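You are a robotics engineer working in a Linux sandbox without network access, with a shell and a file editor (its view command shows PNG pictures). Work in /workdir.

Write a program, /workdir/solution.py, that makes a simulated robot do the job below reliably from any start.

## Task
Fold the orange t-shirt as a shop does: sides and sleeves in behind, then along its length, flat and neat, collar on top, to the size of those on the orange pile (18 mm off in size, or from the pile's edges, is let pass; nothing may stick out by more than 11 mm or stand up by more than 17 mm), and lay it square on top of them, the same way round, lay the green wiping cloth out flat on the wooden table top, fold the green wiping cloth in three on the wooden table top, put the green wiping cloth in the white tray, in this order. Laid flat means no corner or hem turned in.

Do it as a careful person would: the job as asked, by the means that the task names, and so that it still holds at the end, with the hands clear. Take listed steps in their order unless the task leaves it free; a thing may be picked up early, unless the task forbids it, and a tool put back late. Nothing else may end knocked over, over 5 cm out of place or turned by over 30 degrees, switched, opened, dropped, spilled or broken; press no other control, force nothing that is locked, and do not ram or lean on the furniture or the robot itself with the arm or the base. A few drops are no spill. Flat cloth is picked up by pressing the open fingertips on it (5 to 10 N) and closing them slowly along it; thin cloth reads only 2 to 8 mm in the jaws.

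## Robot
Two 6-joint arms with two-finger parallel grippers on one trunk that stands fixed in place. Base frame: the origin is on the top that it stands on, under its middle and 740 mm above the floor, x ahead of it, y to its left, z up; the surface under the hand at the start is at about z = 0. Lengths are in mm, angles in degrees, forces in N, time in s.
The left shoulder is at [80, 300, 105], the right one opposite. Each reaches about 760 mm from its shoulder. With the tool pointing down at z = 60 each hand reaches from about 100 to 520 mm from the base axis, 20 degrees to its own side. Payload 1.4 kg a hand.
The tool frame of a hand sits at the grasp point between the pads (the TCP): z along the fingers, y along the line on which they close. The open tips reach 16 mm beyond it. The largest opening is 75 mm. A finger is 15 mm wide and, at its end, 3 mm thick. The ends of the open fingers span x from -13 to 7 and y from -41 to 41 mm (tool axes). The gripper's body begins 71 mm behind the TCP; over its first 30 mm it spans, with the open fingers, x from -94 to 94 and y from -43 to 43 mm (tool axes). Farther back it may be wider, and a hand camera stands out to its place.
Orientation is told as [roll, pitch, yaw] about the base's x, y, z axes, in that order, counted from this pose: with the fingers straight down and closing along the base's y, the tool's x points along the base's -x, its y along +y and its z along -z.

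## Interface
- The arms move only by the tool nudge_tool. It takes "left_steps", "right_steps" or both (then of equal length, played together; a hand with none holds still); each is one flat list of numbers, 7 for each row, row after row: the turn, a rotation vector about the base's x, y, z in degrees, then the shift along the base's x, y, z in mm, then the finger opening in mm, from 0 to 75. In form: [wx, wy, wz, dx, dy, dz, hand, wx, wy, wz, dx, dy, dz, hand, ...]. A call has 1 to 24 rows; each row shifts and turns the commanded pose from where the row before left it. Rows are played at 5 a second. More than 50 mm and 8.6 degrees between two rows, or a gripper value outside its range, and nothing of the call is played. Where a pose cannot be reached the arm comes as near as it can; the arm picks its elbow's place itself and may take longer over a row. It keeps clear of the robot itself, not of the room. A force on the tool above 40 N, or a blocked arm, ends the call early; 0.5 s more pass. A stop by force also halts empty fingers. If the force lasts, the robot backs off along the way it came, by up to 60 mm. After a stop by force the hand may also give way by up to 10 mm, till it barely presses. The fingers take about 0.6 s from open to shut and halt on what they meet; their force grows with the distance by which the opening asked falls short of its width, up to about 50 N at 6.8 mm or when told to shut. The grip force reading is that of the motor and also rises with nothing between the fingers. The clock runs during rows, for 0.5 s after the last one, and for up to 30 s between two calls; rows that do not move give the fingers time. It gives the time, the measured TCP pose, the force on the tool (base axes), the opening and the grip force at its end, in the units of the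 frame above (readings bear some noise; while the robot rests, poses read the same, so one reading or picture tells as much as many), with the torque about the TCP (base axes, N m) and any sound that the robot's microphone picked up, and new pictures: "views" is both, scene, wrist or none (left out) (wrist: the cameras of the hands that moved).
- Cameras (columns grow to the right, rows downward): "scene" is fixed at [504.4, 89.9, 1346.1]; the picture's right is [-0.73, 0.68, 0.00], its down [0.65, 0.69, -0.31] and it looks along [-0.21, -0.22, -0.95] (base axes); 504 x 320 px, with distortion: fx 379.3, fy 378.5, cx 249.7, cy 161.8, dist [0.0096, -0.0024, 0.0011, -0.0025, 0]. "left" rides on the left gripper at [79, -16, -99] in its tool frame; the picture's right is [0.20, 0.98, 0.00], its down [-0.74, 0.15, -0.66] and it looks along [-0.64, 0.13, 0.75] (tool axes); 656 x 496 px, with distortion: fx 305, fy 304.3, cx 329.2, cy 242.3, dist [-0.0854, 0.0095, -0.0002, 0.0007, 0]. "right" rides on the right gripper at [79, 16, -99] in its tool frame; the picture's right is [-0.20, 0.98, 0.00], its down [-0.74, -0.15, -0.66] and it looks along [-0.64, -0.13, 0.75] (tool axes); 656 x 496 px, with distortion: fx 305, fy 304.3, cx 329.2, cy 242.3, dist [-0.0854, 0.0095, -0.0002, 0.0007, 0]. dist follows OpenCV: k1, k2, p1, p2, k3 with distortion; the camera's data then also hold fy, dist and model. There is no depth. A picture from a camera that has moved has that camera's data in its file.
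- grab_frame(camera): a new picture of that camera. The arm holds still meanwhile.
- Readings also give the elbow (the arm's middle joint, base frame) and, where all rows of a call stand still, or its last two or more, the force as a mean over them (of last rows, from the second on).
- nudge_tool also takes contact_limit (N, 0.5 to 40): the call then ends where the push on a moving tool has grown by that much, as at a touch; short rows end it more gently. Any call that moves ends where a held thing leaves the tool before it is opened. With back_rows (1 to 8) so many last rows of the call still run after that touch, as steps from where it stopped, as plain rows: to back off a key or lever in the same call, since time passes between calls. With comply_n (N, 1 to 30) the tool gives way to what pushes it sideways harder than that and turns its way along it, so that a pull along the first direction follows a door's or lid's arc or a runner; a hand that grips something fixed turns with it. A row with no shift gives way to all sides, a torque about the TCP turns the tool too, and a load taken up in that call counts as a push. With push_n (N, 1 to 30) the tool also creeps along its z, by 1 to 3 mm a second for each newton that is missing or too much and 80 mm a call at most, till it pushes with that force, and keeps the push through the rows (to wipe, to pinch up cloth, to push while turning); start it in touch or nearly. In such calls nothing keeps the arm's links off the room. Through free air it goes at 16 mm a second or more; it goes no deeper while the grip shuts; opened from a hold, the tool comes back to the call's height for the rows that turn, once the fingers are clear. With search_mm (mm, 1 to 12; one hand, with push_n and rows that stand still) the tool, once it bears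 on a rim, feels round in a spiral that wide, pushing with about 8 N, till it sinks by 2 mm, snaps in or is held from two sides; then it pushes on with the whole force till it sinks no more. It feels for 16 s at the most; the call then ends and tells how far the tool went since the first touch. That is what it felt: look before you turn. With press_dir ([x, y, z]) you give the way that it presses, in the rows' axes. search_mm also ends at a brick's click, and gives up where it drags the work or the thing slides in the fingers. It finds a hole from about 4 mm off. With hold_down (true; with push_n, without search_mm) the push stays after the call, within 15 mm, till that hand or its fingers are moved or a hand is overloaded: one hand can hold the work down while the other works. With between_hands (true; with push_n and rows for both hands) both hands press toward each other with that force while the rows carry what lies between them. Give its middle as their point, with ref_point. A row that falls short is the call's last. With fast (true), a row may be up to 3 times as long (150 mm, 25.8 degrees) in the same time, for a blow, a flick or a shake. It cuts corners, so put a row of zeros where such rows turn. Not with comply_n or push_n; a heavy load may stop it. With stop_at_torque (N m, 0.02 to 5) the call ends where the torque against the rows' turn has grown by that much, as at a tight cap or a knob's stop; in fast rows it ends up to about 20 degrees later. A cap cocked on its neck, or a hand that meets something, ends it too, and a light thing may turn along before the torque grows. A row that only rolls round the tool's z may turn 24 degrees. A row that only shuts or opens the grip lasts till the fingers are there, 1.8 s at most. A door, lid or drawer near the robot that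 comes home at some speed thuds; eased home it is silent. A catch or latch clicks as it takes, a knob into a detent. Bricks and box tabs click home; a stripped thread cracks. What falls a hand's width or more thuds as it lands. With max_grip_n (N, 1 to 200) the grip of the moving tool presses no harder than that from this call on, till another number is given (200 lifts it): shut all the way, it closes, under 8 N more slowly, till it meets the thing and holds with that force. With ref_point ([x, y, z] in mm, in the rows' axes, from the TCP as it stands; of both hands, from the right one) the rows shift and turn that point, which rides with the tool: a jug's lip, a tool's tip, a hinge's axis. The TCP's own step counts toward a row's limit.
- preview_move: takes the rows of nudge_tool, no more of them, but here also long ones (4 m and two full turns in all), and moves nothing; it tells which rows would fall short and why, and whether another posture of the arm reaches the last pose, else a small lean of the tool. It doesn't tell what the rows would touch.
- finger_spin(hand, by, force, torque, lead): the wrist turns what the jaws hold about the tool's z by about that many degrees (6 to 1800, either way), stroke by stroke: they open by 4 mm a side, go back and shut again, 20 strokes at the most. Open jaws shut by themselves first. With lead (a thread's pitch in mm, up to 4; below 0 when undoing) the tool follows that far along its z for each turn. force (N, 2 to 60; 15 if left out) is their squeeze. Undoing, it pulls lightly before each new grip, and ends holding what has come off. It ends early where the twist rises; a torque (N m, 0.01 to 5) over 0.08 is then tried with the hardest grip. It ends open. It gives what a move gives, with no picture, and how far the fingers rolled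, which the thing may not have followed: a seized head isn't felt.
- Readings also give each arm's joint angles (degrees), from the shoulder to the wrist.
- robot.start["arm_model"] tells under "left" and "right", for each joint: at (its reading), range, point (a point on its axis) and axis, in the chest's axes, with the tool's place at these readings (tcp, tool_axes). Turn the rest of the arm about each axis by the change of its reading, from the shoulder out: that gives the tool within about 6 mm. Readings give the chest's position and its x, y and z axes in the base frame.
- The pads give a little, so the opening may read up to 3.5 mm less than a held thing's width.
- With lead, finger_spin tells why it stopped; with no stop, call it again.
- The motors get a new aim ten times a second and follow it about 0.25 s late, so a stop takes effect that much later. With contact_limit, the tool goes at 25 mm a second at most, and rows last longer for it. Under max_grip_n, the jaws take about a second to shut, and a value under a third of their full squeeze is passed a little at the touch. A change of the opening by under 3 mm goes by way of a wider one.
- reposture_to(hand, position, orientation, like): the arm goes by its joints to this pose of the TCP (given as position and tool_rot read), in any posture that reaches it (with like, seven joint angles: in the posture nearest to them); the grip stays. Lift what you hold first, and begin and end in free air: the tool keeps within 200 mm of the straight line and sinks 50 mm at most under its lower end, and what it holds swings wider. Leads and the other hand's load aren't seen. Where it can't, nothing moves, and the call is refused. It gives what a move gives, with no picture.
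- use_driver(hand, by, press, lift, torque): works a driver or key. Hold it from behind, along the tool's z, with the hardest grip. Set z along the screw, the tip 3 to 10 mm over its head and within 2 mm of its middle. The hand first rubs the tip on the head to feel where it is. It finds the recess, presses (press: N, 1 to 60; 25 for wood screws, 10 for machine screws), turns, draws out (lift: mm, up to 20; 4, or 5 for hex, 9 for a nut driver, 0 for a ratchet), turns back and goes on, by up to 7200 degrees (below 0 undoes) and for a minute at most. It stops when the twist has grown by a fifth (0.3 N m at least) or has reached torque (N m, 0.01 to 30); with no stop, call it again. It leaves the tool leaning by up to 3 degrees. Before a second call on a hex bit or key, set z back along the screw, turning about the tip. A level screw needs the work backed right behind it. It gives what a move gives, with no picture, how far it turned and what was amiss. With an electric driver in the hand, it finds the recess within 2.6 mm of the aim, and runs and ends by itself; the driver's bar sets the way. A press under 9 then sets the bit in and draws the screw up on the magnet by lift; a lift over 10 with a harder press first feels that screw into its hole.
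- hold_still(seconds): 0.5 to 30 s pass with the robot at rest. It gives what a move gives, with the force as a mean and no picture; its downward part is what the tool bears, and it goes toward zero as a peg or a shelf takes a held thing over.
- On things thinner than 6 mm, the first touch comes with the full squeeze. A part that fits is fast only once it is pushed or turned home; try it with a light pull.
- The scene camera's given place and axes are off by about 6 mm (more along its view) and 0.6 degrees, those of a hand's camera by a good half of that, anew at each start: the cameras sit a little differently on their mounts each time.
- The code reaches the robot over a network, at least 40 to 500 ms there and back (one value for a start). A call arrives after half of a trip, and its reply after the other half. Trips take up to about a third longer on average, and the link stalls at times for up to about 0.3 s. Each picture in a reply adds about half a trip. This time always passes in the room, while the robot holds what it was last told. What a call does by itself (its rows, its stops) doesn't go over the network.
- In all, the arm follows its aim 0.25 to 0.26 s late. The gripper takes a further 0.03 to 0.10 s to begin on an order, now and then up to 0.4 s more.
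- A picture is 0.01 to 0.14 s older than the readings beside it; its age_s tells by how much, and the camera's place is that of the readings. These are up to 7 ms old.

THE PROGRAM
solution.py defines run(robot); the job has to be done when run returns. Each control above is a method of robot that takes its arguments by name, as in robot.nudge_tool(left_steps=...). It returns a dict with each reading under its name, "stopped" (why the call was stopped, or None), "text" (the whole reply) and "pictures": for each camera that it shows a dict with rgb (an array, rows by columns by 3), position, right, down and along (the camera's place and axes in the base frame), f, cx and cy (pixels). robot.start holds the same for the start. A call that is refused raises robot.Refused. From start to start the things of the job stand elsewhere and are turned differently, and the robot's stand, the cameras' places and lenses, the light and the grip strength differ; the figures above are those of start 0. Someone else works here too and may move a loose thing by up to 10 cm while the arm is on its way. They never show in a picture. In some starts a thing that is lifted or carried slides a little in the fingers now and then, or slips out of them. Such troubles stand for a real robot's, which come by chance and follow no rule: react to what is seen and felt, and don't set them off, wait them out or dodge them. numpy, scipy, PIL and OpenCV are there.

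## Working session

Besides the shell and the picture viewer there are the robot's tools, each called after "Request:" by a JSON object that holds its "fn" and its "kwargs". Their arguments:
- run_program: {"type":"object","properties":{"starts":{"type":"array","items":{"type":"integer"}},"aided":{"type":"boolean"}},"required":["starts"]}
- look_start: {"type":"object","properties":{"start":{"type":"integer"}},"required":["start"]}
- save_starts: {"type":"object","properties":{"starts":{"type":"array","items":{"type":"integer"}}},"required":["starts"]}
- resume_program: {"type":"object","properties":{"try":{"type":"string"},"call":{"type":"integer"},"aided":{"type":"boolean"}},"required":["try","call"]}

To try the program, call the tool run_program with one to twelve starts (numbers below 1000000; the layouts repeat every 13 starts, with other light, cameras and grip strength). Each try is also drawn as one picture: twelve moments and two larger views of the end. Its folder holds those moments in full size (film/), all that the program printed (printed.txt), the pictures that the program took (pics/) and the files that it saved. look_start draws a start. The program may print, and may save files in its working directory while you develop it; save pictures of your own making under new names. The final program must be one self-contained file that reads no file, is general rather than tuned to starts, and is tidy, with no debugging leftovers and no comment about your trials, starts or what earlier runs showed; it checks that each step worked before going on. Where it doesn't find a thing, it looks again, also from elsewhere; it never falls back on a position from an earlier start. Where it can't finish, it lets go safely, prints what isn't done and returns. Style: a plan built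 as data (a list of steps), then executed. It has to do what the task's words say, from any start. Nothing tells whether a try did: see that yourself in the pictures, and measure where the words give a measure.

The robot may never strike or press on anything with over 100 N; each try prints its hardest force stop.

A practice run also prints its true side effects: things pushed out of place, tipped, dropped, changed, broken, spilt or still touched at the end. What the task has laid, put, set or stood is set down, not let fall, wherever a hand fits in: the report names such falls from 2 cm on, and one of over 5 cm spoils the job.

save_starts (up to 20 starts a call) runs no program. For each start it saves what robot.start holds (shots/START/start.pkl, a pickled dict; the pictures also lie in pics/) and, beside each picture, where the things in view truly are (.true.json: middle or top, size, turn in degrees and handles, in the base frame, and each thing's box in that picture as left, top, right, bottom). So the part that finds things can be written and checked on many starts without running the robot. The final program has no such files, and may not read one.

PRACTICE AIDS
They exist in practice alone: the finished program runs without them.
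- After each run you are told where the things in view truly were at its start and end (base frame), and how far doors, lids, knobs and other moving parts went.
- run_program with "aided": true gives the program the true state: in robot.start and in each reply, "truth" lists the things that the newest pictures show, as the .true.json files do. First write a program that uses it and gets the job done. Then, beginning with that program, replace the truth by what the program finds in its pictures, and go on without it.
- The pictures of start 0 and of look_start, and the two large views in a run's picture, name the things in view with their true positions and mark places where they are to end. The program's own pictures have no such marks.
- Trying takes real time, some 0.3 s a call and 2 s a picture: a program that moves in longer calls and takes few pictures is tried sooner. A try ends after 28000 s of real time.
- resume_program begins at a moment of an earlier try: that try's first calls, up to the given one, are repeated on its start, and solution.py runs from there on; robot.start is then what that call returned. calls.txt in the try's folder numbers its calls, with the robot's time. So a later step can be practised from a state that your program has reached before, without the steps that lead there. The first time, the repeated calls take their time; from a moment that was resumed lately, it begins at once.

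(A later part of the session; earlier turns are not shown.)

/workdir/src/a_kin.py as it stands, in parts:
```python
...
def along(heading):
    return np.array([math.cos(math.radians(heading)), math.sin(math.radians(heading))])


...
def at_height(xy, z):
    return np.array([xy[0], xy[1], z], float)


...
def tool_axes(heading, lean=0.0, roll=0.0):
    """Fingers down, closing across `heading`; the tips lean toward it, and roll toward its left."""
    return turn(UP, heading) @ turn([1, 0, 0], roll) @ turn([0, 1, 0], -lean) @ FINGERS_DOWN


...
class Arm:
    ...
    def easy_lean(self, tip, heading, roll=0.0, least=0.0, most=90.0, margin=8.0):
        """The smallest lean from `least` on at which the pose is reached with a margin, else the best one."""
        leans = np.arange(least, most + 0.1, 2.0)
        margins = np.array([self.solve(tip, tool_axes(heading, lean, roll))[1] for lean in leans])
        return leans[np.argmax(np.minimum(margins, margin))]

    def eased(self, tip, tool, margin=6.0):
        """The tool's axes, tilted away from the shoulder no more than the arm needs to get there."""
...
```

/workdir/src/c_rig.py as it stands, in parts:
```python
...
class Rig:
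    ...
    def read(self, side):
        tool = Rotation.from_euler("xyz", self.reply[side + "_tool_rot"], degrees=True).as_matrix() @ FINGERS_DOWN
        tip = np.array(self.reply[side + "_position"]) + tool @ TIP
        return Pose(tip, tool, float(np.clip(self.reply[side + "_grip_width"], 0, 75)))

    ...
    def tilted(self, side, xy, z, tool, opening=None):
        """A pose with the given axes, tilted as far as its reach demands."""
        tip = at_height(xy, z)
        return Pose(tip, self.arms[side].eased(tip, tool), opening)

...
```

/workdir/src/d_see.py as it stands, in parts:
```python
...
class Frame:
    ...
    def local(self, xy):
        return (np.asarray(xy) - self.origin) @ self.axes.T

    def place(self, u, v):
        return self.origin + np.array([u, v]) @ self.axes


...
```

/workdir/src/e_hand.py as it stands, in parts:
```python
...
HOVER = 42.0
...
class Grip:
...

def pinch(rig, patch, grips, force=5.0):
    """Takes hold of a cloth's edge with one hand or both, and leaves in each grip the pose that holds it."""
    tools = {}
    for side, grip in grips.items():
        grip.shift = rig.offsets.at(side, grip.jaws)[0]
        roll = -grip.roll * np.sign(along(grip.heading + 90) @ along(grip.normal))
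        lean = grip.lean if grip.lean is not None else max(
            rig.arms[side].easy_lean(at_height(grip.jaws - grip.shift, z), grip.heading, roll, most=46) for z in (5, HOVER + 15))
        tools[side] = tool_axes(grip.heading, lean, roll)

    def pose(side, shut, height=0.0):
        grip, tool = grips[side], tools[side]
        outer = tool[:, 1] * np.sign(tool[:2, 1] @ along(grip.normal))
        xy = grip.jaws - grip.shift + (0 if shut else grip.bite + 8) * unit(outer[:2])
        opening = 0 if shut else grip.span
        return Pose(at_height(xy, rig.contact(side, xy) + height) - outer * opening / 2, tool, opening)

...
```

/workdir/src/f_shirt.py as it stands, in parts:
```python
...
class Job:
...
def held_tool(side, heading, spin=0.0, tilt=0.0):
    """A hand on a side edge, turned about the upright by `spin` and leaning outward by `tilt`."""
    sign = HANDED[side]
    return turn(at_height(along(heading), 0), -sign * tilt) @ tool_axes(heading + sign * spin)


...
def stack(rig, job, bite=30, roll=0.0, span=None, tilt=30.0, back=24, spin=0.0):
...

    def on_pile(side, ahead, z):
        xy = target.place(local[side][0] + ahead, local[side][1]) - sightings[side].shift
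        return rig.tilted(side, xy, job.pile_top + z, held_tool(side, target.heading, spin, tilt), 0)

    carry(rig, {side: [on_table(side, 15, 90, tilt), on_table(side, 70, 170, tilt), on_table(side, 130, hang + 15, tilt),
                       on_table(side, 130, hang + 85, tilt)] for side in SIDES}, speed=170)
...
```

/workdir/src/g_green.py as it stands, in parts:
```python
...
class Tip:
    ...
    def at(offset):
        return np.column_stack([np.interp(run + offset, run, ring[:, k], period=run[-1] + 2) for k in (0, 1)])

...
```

```bash
cd /workdir; cat src/g_green.py src/dev.py src/e9.py
```

```text
# --------------------------------------------------------- the green cloth

CLOTH_SIDE = 300.0
MAT = Frame((360.0, -245.0), 18.0)


class Tip:
    """A convex point of an outline; `square` says from 0 to 1 how much it looks like one of the cloth's own corners."""

    def __init__(self, index, xy, normal, angle, square):
        self.index, self.xy, self.normal, self.angle, self.square = index, xy, normal, angle, square


def tips_of(patch):
    ring = ndimage.gaussian_filter1d(patch.outline, 1.2, axis=0, mode="wrap")
    run = np.r_[0, np.cumsum(np.linalg.norm(np.diff(ring, axis=0), axis=1))]

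    def at(offset):
        return np.column_stack([np.interp(run + offset, run, ring[:, k], period=run[-1] + 2) for k in (0, 1)])

    def angle(a, b):
        return np.degrees(np.arccos(np.clip((a * b).sum(1) / np.linalg.norm(a, axis=1) / np.linalg.norm(b, axis=1), -1, 1)))

    near, wide = angle(at(22) - ring, at(-22) - ring), angle(at(50) - at(10), at(-50) - at(-10))
    middle = (at(22) + at(-22)) / 2
    sharp = np.where(patch.distance(middle) < 0, near, 180)
    tips = []
    for k in np.nonzero((sharp < 145) & (sharp == ndimage.minimum_filter1d(sharp, 25, mode="wrap")))[0]:
        square = math.exp(-((wide[k] - 90) / 22) ** 2 - (max(near[k] - 106, 0) / 10) ** 2)
        tips.append(Tip(k, ring[k], heading_of(ring[k] - middle[k]), near[k], square))
    return tips


def find_green(rig, sides=SIDES):
    rig.park(sides)
    picture = rig.look("scene")
    report(rig, picture, "green wiping cloth", 4)  #dev
    found = picture.patches("green", 4.0, 5000)
    check(found, "the green cloth is not in sight")
    log("green", found[0].centre, found[0].area, [(t.xy.round().tolist(), round(t.angle), round(t.square, 2)) for t in tips_of(found[0])])  #dev
    return found[0]


def tip_grip(rig, side, tip, bite=24, prefer=None):
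    """The pinch on a tip that suits the arm best, and its cost; (None, inf) if there is none."""
    arm, best, least = rig.arms[side], None, math.inf
    jaws = rig.offsets.to_arm(side, tip.xy - bite * along(tip.normal))
    radial, distance = arm.outward(jaws), np.linalg.norm(jaws - arm.base[:2])
    for heading in radial + np.arange(-105, 106, 7.5):
        skew = abs(wrap(heading + 90 - tip.normal, 180))
        if skew > 50 or distance < 135 + 45 * max(math.cos(math.radians(heading - radial)), 0):
            continue
        for lean in np.arange(0, 45, 4.0):
            poses = [arm.solve(at_height(jaws, z), tool_axes(heading, lean)) for z in (5, HOVER + 5)]
            if all(room > 5 and abs(q[5]) < 112 for q, room in poses):
                wish = skew if prefer is None else abs(wrap(heading + 90 - prefer, 180))
                cost = wish + 0.7 * lean + 0.1 * abs(heading - radial)
                if cost < least:
                    best, least = Grip(tip.xy, tip.normal, bite, wrap(heading), at_tip(tip.xy, tip.normal), lean), cost
                break
    return best, least


def arm_gap(rig, poses):
    """The least distance between the two arms' middle lines and hand cameras."""
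    clouds = []
    for side, pose in poses.items():
        arm = rig.arms[side]
        joints = arm.frames(arm.solve(pose.tip, pose.tool)[0])[0]
        chain = [joints[1], joints[2], joints[3], joints[4], pose.tip - 70 * pose.tool[:, 2], pose.tcp + pose.tool @ [70, 0, -100]]
        clouds.append(np.vstack([np.linspace(a, b, 6) for a, b in zip(chain, chain[1:])]))
    return spatial.distance.cdist(*clouds).min()


def pair_grips(rig, a, b, **options):
    """The better way to share two tips between the hands, and its cost; (None, inf) if there is none."""
    best, least = None, math.inf
    for left, right in ((a, b), (b, a)):
        slant = wrap(heading_of(left.xy - right.xy) - 90 - MAT.heading)
        if -110 < slant < 60:
            (one, cost_one), (other, cost_other) = tip_grip(rig, "left", left, **options), tip_grip(rig, "right", right, **options)
            cost = cost_one + cost_other + abs(slant)
            if cost < least:
                grips = {"left": one, "right": other}
                poses = {side: Pose(at_height(grip.jaws, 20), tool_axes(grip.heading, grip.lean)) for side, grip in grips.items()}
                if arm_gap(rig, poses) > 125:
                    best, least = grips, cost
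    return best, least


def depth_of(a, b):
    """About how far the cloth hangs below two held points."""
    return max(CLOTH_SIDE, 0.9 * math.sqrt(max(2 * CLOTH_SIDE ** 2 - np.linalg.norm(a - b) ** 2 / 4, 0)) - 30)


def lay_by_two(rig, grips, way, width, depth, left_at=None):
    """Lifts the cloth between both hands till it hangs free, then draws it out over the table toward `way` (+1 or -1)."""
    starts = {side: rig.aim[side] for side in SIDES}
    across = starts["left"].tip[:2] - starts["right"].tip[:2]
    slant = wrap(heading_of(across) - 90 - MAT.heading)
    middle = (starts["left"].tip[:2] + starts["right"].tip[:2]) / 2
    v = (135 if left_at is None else left_at) - width / 2
    first, last = (-160, 195) if way > 0 else (200, -150)

    def poses(centre, z, share, span):
        frame = Frame(centre, MAT.heading + slant * (1 - share))
        return {side: rig.tilted(side, frame.place(0, sign * span / 2), z, tool_axes(grips[side].heading - slant * share), 0)
                for side, sign in HANDED.items()}

    top, held = rig.offsets.to_arm("right", MAT.place(first, v)), np.linalg.norm(across)
    rise = [poses(middle + (top - middle) * ease(t), 25 + (depth + 10) * min(1, 1.4 * t) ** 0.8, ease(t), held + (width - held) * t)
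            for t in np.linspace(0, 1, 9)[1:]]
    carry(rig, {side: [row[side] for row in rise] for side in SIDES}, speed=300)
    snap(rig, "hang"); [wrist(rig, s, "hang") for s in SIDES]  #dev
    floor = max(rig.contact(side, MAT.place(last, v + sign * width / 2)) for side, sign in HANDED.items()) + 6
    fall = [poses(top + (last - first) * t * MAT.axes[0], floor + (depth + 15 - floor) * (1 - t) ** 1.25, 1, width)
            for t in np.linspace(0, 1, 11)[1:]]
    carry(rig, {side: [row[side] for row in fall] for side in SIDES}, speed=260)
    [wrist(rig, s, "laid") for s in SIDES]  #dev
    let_go(rig, {side: MAT.heading + 90 - way * (90 - 40 * sign) for side, sign in HANDED.items()})


def open_by_one(rig, cloth):
    """One hand hangs the cloth from a tip and trails it over the table; the other then takes a tip at its side."""
    choices = [(tip, *tip_grip(rig, "right", tip)) for tip in tips_of(cloth)]
    choices = [choice for choice in choices if choice[1] is not None]
    check(choices, "no tip of the green cloth is within reach")
    tip, grip, _ = min(choices, key=lambda c: c[0].angle - 0.25 * np.linalg.norm(c[0].xy - cloth.centre) + 0.1 * c[2])
    log("tip", tip.xy)  #dev
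    pinch(rig, cloth, {"right": grip})
    length = math.sqrt(2) * CLOTH_SIDE
    first, last = np.array([300.0, -20.0]), np.array([320.0, -455.0])
    rig.move({"right": [rig.pose("right", grip.pose.tip[:2], 120, grip.heading, 0)]}, speed=300)
    stop = rig.travel({"right": rig.pose("right", (grip.pose.tip[:2] + [380, -250]) / 2 + [40, 0], length - 60, None, 0)})
    stop = stop or rig.travel({"right": rig.pose("right", first + [30, -40], length + 5, None, 0)})
    check(stop is None, stop)
    carry(rig, {"right": [rig.pose("right", first + (last - first) * t + [30 * (1 - t), -40 * (1 - t)], 16 + (length - 11) * (1 - t) ** 1.2, None, 0)
                          for t in np.linspace(0, 1, 9)[1:]]}, speed=300)
    kite = find_green(rig, ["left"])
    head = rig.read("right").tip[:2] + rig.offsets.at("right", last)[0]
    frame = Frame(head, heading_of(kite.outline[np.argmax(np.linalg.norm(kite.outline - head, axis=1))] - head))
    tips = [tip for tip in tips_of(kite) if 200 < np.linalg.norm(tip.xy - head) < 365]
    choices = [(tip, *tip_grip(rig, "left", tip)) for tip in tips]
    choices = [choice for choice in choices if choice[1] is not None]
    if not choices:
        let_go(rig, {"right": -90})
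        return
    tip, other, _ = max(choices, key=lambda c: abs(frame.local(c[0].xy)[1]) + 40 * c[0].square
                        - 0.4 * abs(np.linalg.norm(c[0].xy - head) - CLOTH_SIDE + 20) - 0.3 * c[0].angle)
    log("side tip", tip.xy, np.linalg.norm(tip.xy - head))  #dev
    pinch(rig, kite, {"left": other})
    grip.heading = rig.arms["right"].outward(last)
    width = np.linalg.norm(other.jaws - head)
    lay_by_two(rig, {"left": other, "right": grip}, 1, width + 5, CLOTH_SIDE + 10, 110)


def best_pair(rig, cloth):
    """The two tips that most likely end one free edge, as grips; None if no pair is promising."""
    tips, best, most = tips_of(cloth), None, 0.0
    for k, a in enumerate(tips):
        for b in tips[:k]:
            span = np.linalg.norm(a.xy - b.xy)
            if not 0.6 * CLOTH_SIDE < span < 1.12 * CLOTH_SIDE:
                continue
            line = Frame(a.xy, heading_of(b.xy - a.xy))
            offsets = line.local(cloth.outline)[:, 1]
            overhang = min(offsets.max(), -offsets.min())
            worth = a.square + b.square + math.exp(-((span - CLOTH_SIDE + 10) / 35) ** 2) + 0.5 - overhang / 60
            if worth > most:
                grips, cost = pair_grips(rig, a, b)
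                if worth - cost / 500 > most:
                    best, most = grips, worth - cost / 500
    log("pair", best and [g.edge for g in best.values()], round(most, 2))  #dev
    return best


def lies_flat(cloth):
    frame, length, width = box_frame(cloth, MAT.heading)
    corners = np.array([frame.place(u * length / 2, v * width / 2) for u in (-1, 1) for v in (-1, 1)])
    log("flat?", round(length), round(width), round(cloth.area / CLOTH_SIDE ** 2, 3), cloth.distance(corners))  #dev
    return cloth.area > 0.93 * CLOTH_SIDE ** 2 and sum(tip.square > 0.5 for tip in tips_of(cloth)) == 4


def lay_flat(rig, job, rounds=6):
    for _ in range(rounds):
        cloth = find_green(rig)
        if cloth.area > 0.8 * CLOTH_SIDE ** 2 and lies_flat(cloth):
            return
        grips = best_pair(rig, cloth) if cloth.area > 0.45 * CLOTH_SIDE ** 2 else None
        try:
            if grips is None:
                open_by_one(rig, cloth)
            else:
                pinch(rig, cloth, grips)
                a, b = grips["left"].jaws, grips["right"].jaws
                way = -np.sign(Frame(b, heading_of(a - b) - 90).local(cloth.centre)[0])
                span = np.linalg.norm(a - b)
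                lay_by_two(rig, grips, way, span + 4, CLOTH_SIDE - 10, span / 2)
        except Setback as trouble:
            log("SETBACK", trouble)  #dev
            put_down(rig)
    raise Setback("the green cloth does not lie flat")


def put_down(rig):
    """Lowers whatever the hands hold to the table and lets go."""
    holding = [side for side in SIDES if rig.aim[side].opening < 5 and rig.read(side).opening > HELD]
    if holding:
        rig.move({side: [rig.tilted(side, rig.aim[side].tip[:2], 20, rig.aim[side].tool)] for side in holding})
        let_go(rig, {side: 90 * HANDED[side] for side in holding})
    low = [side for side in SIDES if rig.aim[side].tip[2] < 60]
    if low:
        rig.move({side: [rig.aim[side].shifted((65 - rig.aim[side].tip[2]) * UP, 22)] for side in low})


# ---- development helpers
import pickle, time, os
from PIL import Image
class Spy:
    def __init__(self, robot):
        self._r=robot; self.start=robot.start; self.Refused=robot.Refused; self.log=[]; self.rig=None; self.t0=time.time(); self.n=0
    def __getattr__(self,name):
        f=getattr(self._r,name)
        def g(**kw):
            t=time.time(); r=f(**kw); self.n+=1
            e={k:v for k,v in r.items() if k not in ('pictures',)}
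            e['name']=name; e['kw']=kw; e['wall']=time.time()-t; e['n']=self.n
            e['pictures']={c:{k:v for k,v in p.items() if k!='rgb'} for c,p in r.get('pictures',{}).items()}
            if self.rig: e['aim']={s:(p.tip.copy(),p.tool.copy(),p.opening) for s,p in self.rig.aim.items()}
            self.log.append(e); pickle.dump(self.log,open('log.pkl','wb'))
            return r
        return g
LOG=open('log.txt','a')
def log(*a): print(*a,file=LOG,flush=True)
def begin(robot):
    np.set_printoptions(precision=1,suppress=True,linewidth=200)
    spy=Spy(robot); rig=Rig(spy); spy.rig=rig
    if robot.start['clock']>0:
        for s in SIDES:
            if robot.start[s+'_gripper_force']>10: rig.aim[s].opening=0.0
    return rig
def show(rig,tag,sides=SIDES):
    out=f"{rig.robot.n:3d} {tag:8s} t={rig.reply['clock']:.1f}"
    for s in sides:
        m=rig.read(s); a=rig.aim[s]
        out+=f" |{s[0]} {m.tip} err{m.tip-a.tip} rot{turn_between(a.tool,m.tool)} F{np.array(rig.reply[s+'_force'])} w{rig.reply[s+'_grip_width']}"
    log(out,rig.reply['stopped'] or '',*[l for l in rig.reply['text'].splitlines() if 'out of reach' in l])
def truth(rig,name='orange t-shirt'):
    for t in rig.reply.get('truth',[]):
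        if t['name']==name: return t
TOP=Grid((-50,760),(450,-760)[::-1],1.5)
def snap(rig,tag,cam='scene',z=2):
    c=rig.look(cam)
    save_top(rig,c,tag,z); return c
def save_top(rig,c,tag,z=2):
    Image.fromarray(TOP.draw(c,c.rgb,z,cv2.INTER_CUBIC)).save(f'top_{rig.robot.n:03d}_{tag}.png')

def which(robot):
    import glob
    p=robot.start['pictures']['scene']['position']
    return int(min(CAMS,key=lambda k:np.linalg.norm(np.array(CAMS[k])-p)))
CAMS={0: [504.4, 89.9, 1346.1], 1: [657.8, 113.0, 1298.2], 2: [538.9, 39.7, 1346.7], 3: [221.1, 33.4, 1367.3], 4: [371.0, 203.2, 1333.9], 5: [231.8, 300.6, 1301.3], 6: [-83.5, 68.6, 1317.0], 7: [182.2, 162.7, 1345.7], 8: [295.8, 113.9, 1351.2], 9: [238.7, -38.4, 1376.9], 10: [242.8, -23.6, 1384.8], 11: [586.4, 89.8, 1326.5], 12: [473.3, -31.8, 1370.1], 13: [461.3, 89.8, 1353.7], 14: [414.0, 115.2, 1352.2], 15: [185.5, 184.8, 1338.6], 16: [258.2, -22.1, 1375.0], 17: [376.7, 205.4, 1329.9], 18: [323.6, 127.8, 1357.2], 19: [261.7, 149.4, 1353.6], 20: [201.1, 102.3, 1362.0], 21: [164.5, 70.5, 1359.2], 22: [216.5, 106.3, 1353.1], 23: [347.6, 185.0, 1341.0], 24: [416.5, 158.6, 1342.9], 25: [482.9, 178.9, 1326.6], 26: [125.7, 239.5, 1317.8], 27: [359.0, 260.8, 1313.8], 28: [257.8, 142.1, 1353.8], 29: [18.8, 227.9, 1297.1], 30: [507.2, 139.2, 1332.9], 31: [293.5, 139.6, 1355.1], 32: [393.2, 206.7, 1331.2], 33: [217.7, 83.1, 1367.0], 34: [246.1, 135.0, 1347.4], 35: [255.8, 132.2, 1347.1], 36: [252.5, 170.5, 1347.2], 37: [257.2, -9.7, 1384.2], 38: [331.2, 185.3, 1342.0], 39: [373.1, 159.1, 1347.9]}

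def wrist(rig,side,tag):
    c=rig.look(side); Image.fromarray(c.rgb).save(f'w_{rig.robot.n:03d}_{tag}.png'); return c
def report(rig,c,name,z):
    save_top(rig,c,'s',z); T=truth(rig,name)
    if T: log('TRUTH',rig.robot.n,rig.reply['clock'],{k:v for k,v in T.items() if k in('centre','top_z','own_corners','neck','lies_open')})
def profile(P,F,us=(40,100,170,250,330,410,465)):
    return [[int(round(side_of(P,F,u,sg))) for u in us] for sg in (1,-1)]
HULL=np.array([(x,y,z) for x in (-42,16) for y in (-52,52) for z in (-71,-101)]+[(x,y,z) for x in (70,100) for y in (-36,36) for z in (-80,-120)],float)
def clearance(p): return (p.tcp+HULL@p.tool.T)[:,2].min()
def dump(rig):
    s='right'; A=rig.pose(s,(420,-250),3,0,60)
    rig.travel({s:A.shifted(30*UP)}); rig.move({s:[rig.pressing(s,A,6),rig.pressing(s,A.shifted(.1*UP,0),6)]},grip_speed=80)
    rig.travel({s:rig.pose(s,(560,-250),380,None,0)}); rig.travel({s:rig.pose(s,(800,-290),230,None,0)}); rig.move({s:[rig.aim[s].shifted(UP,60)]},grip_speed=200)
    rig.travel({s:rig.pose(s,(500,-300),200,None,60)})
def attempt(rig,job,f,tries=2,**kw):
    for k in range(tries):
        log('STEP',f.__name__,kw,'call',rig.robot.n)
        try: return f(rig,job,**kw) or True
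        except Setback as e: log('SETBACK',e); put_down(rig)
    return False
def run(robot):
    rig=begin(robot); n=which(robot); job=Job()
    V={1:(dict(),dict(height=90),dict(),dict()),
       3:(dict(roll=35),dict(height=130),dict(bite=38),dict(bite=38)),
       5:(dict(drop=6),dict(height=160),dict(bite=28,lift=5),dict(bite=20,roll=25,span=50)),
       7:(dict(roll=35,drop=6),dict(height=120,tilt=25,spin=80),dict(lift=18),dict(tilt=15)),
       10:(dict(),dict(height=120,tilt=45),dict(),dict(bite=24,roll=15,span=45,tilt=40)),
       2:(dict(),dict(height=60),dict(),dict(bite=34,back=32))}
    if n in V:
        a,b,c,d=V[n]
        for f,kw in ((fold_side,dict(sign=1,**a)),(fold_side,dict(sign=-1,**a)),(swing_strip,{}),(fold_length,b),(turn_round,c),(stack,d)):
            if not attempt(rig,job,f,**kw): break
        rig.park(); report(rig,rig.look('scene'),'orange t-shirt',50)
    else:
        dump(rig); attempt(rig,job,lay_flat,1,rounds=5); find_green(rig)
```

```bash
cd /workdir; python3 - <<'E'
import re
p='src/e_hand.py'; s=open(p).read()
old=s[s.index("def pinch(rig"):s.index("    def pose(side, shut")]
new='''def pinching_tool(arm, grip):
    """The tool's axes for a grip: within reach, and with the outer finger no higher than the inner one."""
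    roll = -grip.roll * np.sign(along(grip.heading + 90) @ along(grip.normal))
    if grip.lean is not None:
        return tool_axes(grip.heading, grip.lean, roll)
    low, high = (at_height(grip.jaws - grip.shift, z) for z in (5, HOVER + 15))
    tool = arm.eased(high, arm.eased(low, tool_axes(grip.heading, 0, roll)))
    if tool[2, 1] * np.sign(tool[:2, 1] @ along(grip.normal)) < 0.03:
        return tool
    return tool_axes(grip.heading, max(arm.easy_lean(tip, grip.heading, roll, most=46) for tip in (low, high)), roll)


def pinch(rig, patch, grips, force=5.0):
    """Takes hold of a cloth's edge with one hand or both, and leaves in each grip the pose that holds it."""
    for side, grip in grips.items():
        grip.shift = rig.offsets.at(side, grip.jaws)[0]
    tools = {side: pinching_tool(rig.arms[side], grip) for side, grip in grips.items()}

'''
s=s.replace(old,new); open(p,'w').write(s)
p='src/f_shirt.py'; s=open(p).read()
s=s.replace('''    def on_pile(side, ahead, z):
        xy = target.place(local[side][0] + ahead, local[side][1]) - sightings[side].shift
        return rig.tilted(side, xy, job.pile_top + z, held_tool(side, target.heading, spin, tilt), 0)
''','''    def on_pile(side, ahead, z):
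        xy = target.place(local[side][0] + ahead, local[side][1]) - sightings[side].shift
        lean = tilt * np.interp(ahead, (30, 150), (1, 0.3))
        return rig.tilted(side, xy, job.pile_top + z, held_tool(side, target.heading, spin, lean), 0)
''')
open(p,'w').write(s)
E
tools/build.sh a_kin.py b_cam.py c_rig.py d_see.py e_hand.py f_shirt.py g_green.py dev.py e9.py; cat tools/mock.py | head -120
```

```text
built
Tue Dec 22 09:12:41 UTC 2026
"""kinematic mock: python3 tools/mock.py START ; cloth states are scripted by step name"""
import sys,os,pickle,json,numpy as np,cv2,time
os.makedirs('/tmp/mock',exist_ok=True); os.chdir('/tmp/mock'); os.system('rm -f /tmp/mock/*')
S={}; exec(open('/workdir/solution.py').read(),S); globals().update({k:v for k,v in S.items() if not k.startswith('__')})
n=int(sys.argv[1]); start=pickle.load(open(f'/workdir/shots/{n}/start.pkl','rb')); TT=json.load(open(f'/workdir/shots/{n}/pics/000_scene.true.json'))['things']
T={t['name']:t for t in sorted(TT,key=lambda t:t.get('centre',[0,0,0])[2])}
HALF=np.array([(3,0),(0,30),(-11,60),(1,82),(11,113),(37,170),(88,257),(106,278),(203,222),(197,184),(484,182)],float)
mir=lambda h:np.vstack([h,h[::-1]*[1,-1]]); put=lambda F,p:F.origin+np.array(p,float)@F.axes
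neck=np.array(T['orange t-shirt']['neck'][:2]); F0=Frame(neck,0)
STRIP=np.array([(3,0),(-11,60),(8,100),(484,102)],float); box=lambda a,b:[(-a/2,-b/2),(-a/2,b/2),(a/2,b/2),(a/2,-b/2)]
P=T['folded orange t-shirt']; PF=Frame(P['centre'][:2],P['yaw']-90); W=T['white tray']; WF=Frame(W['centre'][:2],W['yaw'])
gc=np.array(T['green wiping cloth']['centre'][:2])
class World:
    shirt=put(F0,mir(HALF)); green=gc+np.array([(-125,10),(-40,70),(50,60),(85,-35),(20,-105),(-35,-65)]); F=F0; gz=3; sz=3; k=0
w=World()
def render(cam):
    c=Camera(cam); im=np.zeros(c.rgb.shape,np.uint8); im[:]=(170,140,100)
    def poly(p,z,col,z0=None):
        p=np.vstack([np.linspace(a,b,12) for a,b in zip(p,np.roll(p,-1,0))])
        q=c.project(np.column_stack([p,np.full(len(p),z)]))
        if z0 is not None: q=np.vstack([q,c.project(np.column_stack([p,np.full(len(p),z0)]))])
        q=q[q[:,0]>-5000]
        if len(q)>2:
            q=(q*16).astype(np.int32); cv2.fillPoly(im,[cv2.convexHull(q) if z0 is not None else q],col,shift=4)
    poly(put(WF,box(310,180)),25,(190,188,182),0); poly(put(PF,mir(np.array(PILE_OUTLINE,float))),33,(180,90,35),6)
    if w.shirt is not None: poly(w.shirt,w.sz,(200,112,58))
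    poly(w.green,w.gz,(50,110,75)); return dict(cam,rgb=cv2.GaussianBlur(im,(0,0),.7))
class Robot:
    class Refused(Exception): pass
    def __init__(s):
        s.start=start; s.r={k:v for k,v in start.items() if k!='pictures'}; s.r['stopped']=None; s.r['text']=''
        s.arm={d:Arm(d,start) for d in SIDES}; s.tcp={d:np.array(start[d+'_position']) for d in SIDES}; s.w={d:75 for d in SIDES}
        s.R={d:Rotation.from_euler('xyz',start[d+'_tool_rot'],degrees=True).as_matrix()@FINGERS_DOWN for d in SIDES}; s.worst={}
    def out(s):
        for d in SIDES:
            tcp=s.tcp[d].copy(); tcp[2]+=max(0,2-(tcp+s.R[d]@TIP)[2])
            s.r[d+'_position']=tcp; s.r[d+'_tool_rot']=Rotation.from_matrix(s.R[d]@FINGERS_DOWN).as_euler('xyz',degrees=True); s.r[d+'_grip_width']=max(s.w[d],2.5)
        return dict(s.r)
    def nudge_tool(s,left_steps=None,right_steps=None,fast=False,**kw):
        st={d:np.reshape(v,(-1,7)) for d,v in (('left',left_steps),('right',right_steps)) if v}; N=len(next(iter(st.values()))); assert N<=24; msg={}
        was=any(v<1 for v in s.w.values())
        for k in range(N):
            for d,t in st.items():
                r=t[k]; f=3 if fast else 1; assert np.linalg.norm(r[:3])<=8.6*f and np.linalg.norm(r[3:6])<=50*f,(d,k,r)
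                s.tcp[d]=s.tcp[d]+r[3:6]; s.R[d]=Rotation.from_rotvec(r[:3],degrees=True).as_matrix()@s.R[d]; s.w[d]=r[6]
                p=Pose(s.tcp[d]+s.R[d]@TIP,s.R[d]); q,m=s.arm[d].solve(p.tip,p.tool)
                if m<.5 or abs(q[5])>118: msg['limit'+d]=(q.round(),round(m))
                if clearance(p)<12: msg['low'+d]=round(clearance(p))
                pts=p.tcp+HULL@p.tool.T; ins=(np.abs(PF.local(pts[:,:2]))<[125,110]).all(1)
                if ins.any() and pts[ins,2].min()<50: msg['pile'+d]=round(pts[ins,2].min())
            class G: arms=s.arm
            g=arm_gap(G,{d:Pose(s.tcp[d]+s.R[d]@TIP,s.R[d]) for d in SIDES})
            if g<125: msg['gap']=min(round(g),msg.get('gap',999))
        if msg: S['log']('   !!',msg)
        s.r['clock']+=N*.2+.7
        if any(v<1 for v in s.w.values()): s.held={d:s.tcp[d].copy() for d in SIDES}; script(s,'hold')
        elif was: script(s,'free')
        if step[0]=='swing_strip' and N>8 and not fast: script(s,'free')
        return s.out()
    def reposture_to(s,**kw): return s.out()
    def grab_frame(s,camera):
        cam=dict(start['pictures'][camera]); r=s.out()
        if camera in SIDES:
            g=1 if camera=='right' else -1; R=s.R[camera]
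            cam['position']=r[camera+'_position']+R@[79,16*g,-99]; cam['right']=R@[-0.2028*g,0.9792,0]; cam['down']=R@[-0.7390,-0.1531*g,-0.6561]; cam['along']=R@[-0.6425,-0.1331*g,0.7547]
        r['pictures']={camera:render(cam)}; return r
step=['']
for name in ('fold_side','swing_strip','fold_length','turn_round','stack','lay_flat','dump','fold_third','into_tray'):
    def wrapf(f):
        def g(*a,**k): step[0]=f.__name__; step[1:]=[a,k]; return f(*a,**k)
        g.__name__=f.__name__; return g
    if name in S: S[name]=wrapf(S[name])
def script(r,ev):
    st=step[0]; job=step[1][1] if len(step)>1 and len(step[1])>1 else None
    if st=='fold_side' and ev=='hold' and r.tcp['right'][2]>25:
        w.shirt=put(F0,np.vstack([STRIP,(HALF if step[2].get('sign',1)>0 else STRIP)[::-1]*[1,-1]]))
    if st=='lay_flat' and ev=='hold' and r.w['left']>1 and r.tcp['right'][1]<-440 and r.tcp['right'][0]>310 and w.k==0: w.green=np.array([(320,-460),(260,-190),(300,-40),(400,-170)])
    if ev!='free': return
    if st=='swing_strip' and not hasattr(w,'sw'):
        w.sw=1; G=S['strip_goal'](step[1][0],job,495,203); w.F=Frame(G.place(11,0),G.heading); w.shirt=put(w.F,mir(STRIP)); w.sz=9
    if st=='fold_length': w.shirt=put(Frame(w.F.place(365,0),w.F.heading),box(244,212)); w.sz=13
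    if st=='turn_round': w.shirt=put(Frame((445,-215),2),box(244,212))
    if st=='dump': w.shirt=None
    if st=='stack': w.shirt=put(PF,box(244,212)); w.sz=54
    if st=='lay_flat':
        w.k+=1
        w.green=put(Frame(MAT.place(40,0),40),[(-150,-150),(-150,150),(40,150),(150,-150)]) if w.k==1 else put(Frame(MAT.place(0,0),20),box(300,300))
    if st=='fold_third':
        w.j=getattr(w,'j',0)+1; w.green=put(Frame(MAT.place(-49,0),20),box(202,300)) if w.j==1 else put(Frame(MAT.place(0,0),20),box(100,300))
    if st=='into_tray': w.green=put(WF,box(296,100))
r=Robot(); t=time.process_time(); S['run'](r); print('clock',r.r['clock'],'cpu',time.process_time()-t)
```

```bash
cd /workdir; for n in 1 2 3 5 7 10; do (python3 tools/mock.py $n; grep -E '!!|STEP|SETBACK|far ' /tmp/mock/log.txt | cut -c1-200); done 2>&1
```

```text
clock 119.9 cpu 4.259527540000001
STEP fold_side {'sign': 1} call 0
STEP fold_side {'sign': -1} call 19
   !! {'lowright': 10}
   !! {'lowright': 10}
STEP swing_strip {} call 38
strip [ 208.  -247.4] 0.0 494 202 near 194 far 752 [[101, 99, 103, 101, 101, 101, 103], [103, 101, 101, 101, 103, 103, 103]]
strip [ 210.1 -272.2] 19.0 500 204 near 225 far 646 [[102, 102, 102, 103, 104, 103, 104], [101, 102, 103, 101, 103, 104, 103]]
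STEP fold_length {'height': 90} call 44
SETBACK the cloth is not where it was seen
STEP fold_length {'height': 90} call 49
STEP turn_round {} call 67
STEP stack {} call 81
far 234 hang 224
clock 120.5 cpu 4.137875842
STEP fold_side {'sign': 1} call 0
STEP fold_side {'sign': -1} call 19
   !! {'lowright': 10}
   !! {'lowright': 10}
STEP swing_strip {} call 38
strip [ 206.  -248.2] 0.0 496 201 near 192 far 752 [[100, 100, 100, 100, 102, 102, 102], [100, 100, 102, 100, 102, 104, 102]]
strip [ 208.6 -272.2] 18.9 498 203 near 223 far 644 [[103, 103, 103, 102, 101, 102, 103], [103, 103, 102, 102, 103, 103, 103]]
STEP fold_length {'height': 60} call 44
SETBACK the cloth is not where it was seen
STEP fold_length {'height': 60} call 49
STEP turn_round {} call 67
STEP stack {'bite': 34, 'back': 32} call 81
far 170 hang 215
clock 117.29999999999998 cpu 4.1620016600000005
STEP fold_side {'sign': 1, 'roll': 35} call 0
STEP fold_side {'sign': -1, 'roll': 35} call 19
STEP swing_strip {} call 38
strip [ 155.8 -246.9] -0.2 498 205 near 143 far 714 [[103, 101, 99, 104, 102, 102, 106], [99, 101, 103, 104, 104, 100, 102]]
strip [ 193.  -255.3] 13.7 502 206 near 199 far 660 [[105, 104, 105, 104, 103, 103, 109], [101, 105, 105, 103, 105, 104, 104]]
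STEP fold_length {'height': 130} call 44
SETBACK the cloth is not where it was seen
STEP fold_length {'height': 130} call 48
   !! {'pileleft': 38}
   !! {'pileleft': 43}
STEP turn_round {'bite': 38} call 66
STEP stack {'bite': 38} call 80
far 241 hang 226
clock 120.1 cpu 4.13866421
STEP fold_side {'sign': 1, 'drop': 6} call 0
STEP fold_side {'sign': -1, 'drop': 6} call 19
   !! {'lowright': 7}
   !! {'lowright': 7}
   !! {'lowright': 10}
STEP swing_strip {} call 38
strip [ 206.  -246.4] -0.0 496 204 near 192 far 750 [[102, 100, 104, 101, 105, 103, 103], [104, 100, 102, 103, 99, 103, 103]]
strip [ 207.8 -270.8] 18.9 502 205 near 222 far 644 [[100, 101, 105, 106, 106, 103, 102], [104, 105, 104, 102, 105, 107, 105]]
STEP fold_length {'height': 160} call 44
SETBACK the cloth is not where it was seen
STEP fold_length {'height': 160} call 49
STEP turn_round {'bite': 28, 'lift': 5} call 67
STEP stack {'bite': 20, 'roll': 25, 'span': 50} call 81
far 205 hang 225
clock 121.0 cpu 4.240855174
STEP fold_side {'sign': 1, 'roll': 35, 'drop': 6} call 0
STEP fold_side {'sign': -1, 'roll': 35, 'drop': 6} call 19
STEP swing_strip {} call 38
strip [ 203.9 -246.2] 0.1 498 204 near 190 far 750 [[102, 102, 104, 104, 104, 103, 103], [104, 104, 104, 102, 102, 103, 103]]
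strip [ 205.2 -271.2] 19.0 502 206 near 220 far 642 [[104, 105, 104, 104, 103, 103, 106], [105, 104, 106, 105, 103, 106, 104]]
STEP fold_length {'height': 120, 'tilt': 25, 'spin': 80} call 44
SETBACK the cloth is not where it was seen
STEP fold_length {'height': 120, 'tilt': 25, 'spin': 80} call 49
STEP turn_round {'lift': 18} call 68
STEP stack {'tilt': 15} call 82
far 189 hang 224
clock 121.29999999999997 cpu 4.150323642
STEP fold_side {'sign': 1} call 0
STEP fold_side {'sign': -1} call 19
   !! {'lowright': 10}
   !! {'lowright': 10}
STEP swing_strip {} call 38
strip [ 205.9 -247.6] -0.0 496 204 near 192 far 751 [[100, 104, 102, 106, 104, 102, 104], [102, 104, 104, 102, 104, 104, 106]]
strip [ 207.6 -270.1] 18.6 502 205 near 221 far 646 [[104, 102, 101, 106, 105, 103, 108], [102, 103, 104, 104, 105, 105, 104]]
STEP fold_length {'height': 120, 'tilt': 45} call 44
SETBACK the cloth is not where it was seen
STEP fold_length {'height': 120, 'tilt': 45} call 48
   !! {'lowright': 9}
   !! {'lowright': 4}
STEP turn_round {} call 66
STEP stack {'bite': 24, 'roll': 15, 'span': 45, 'tilt': 40} call 80
far 179 hang 229
```

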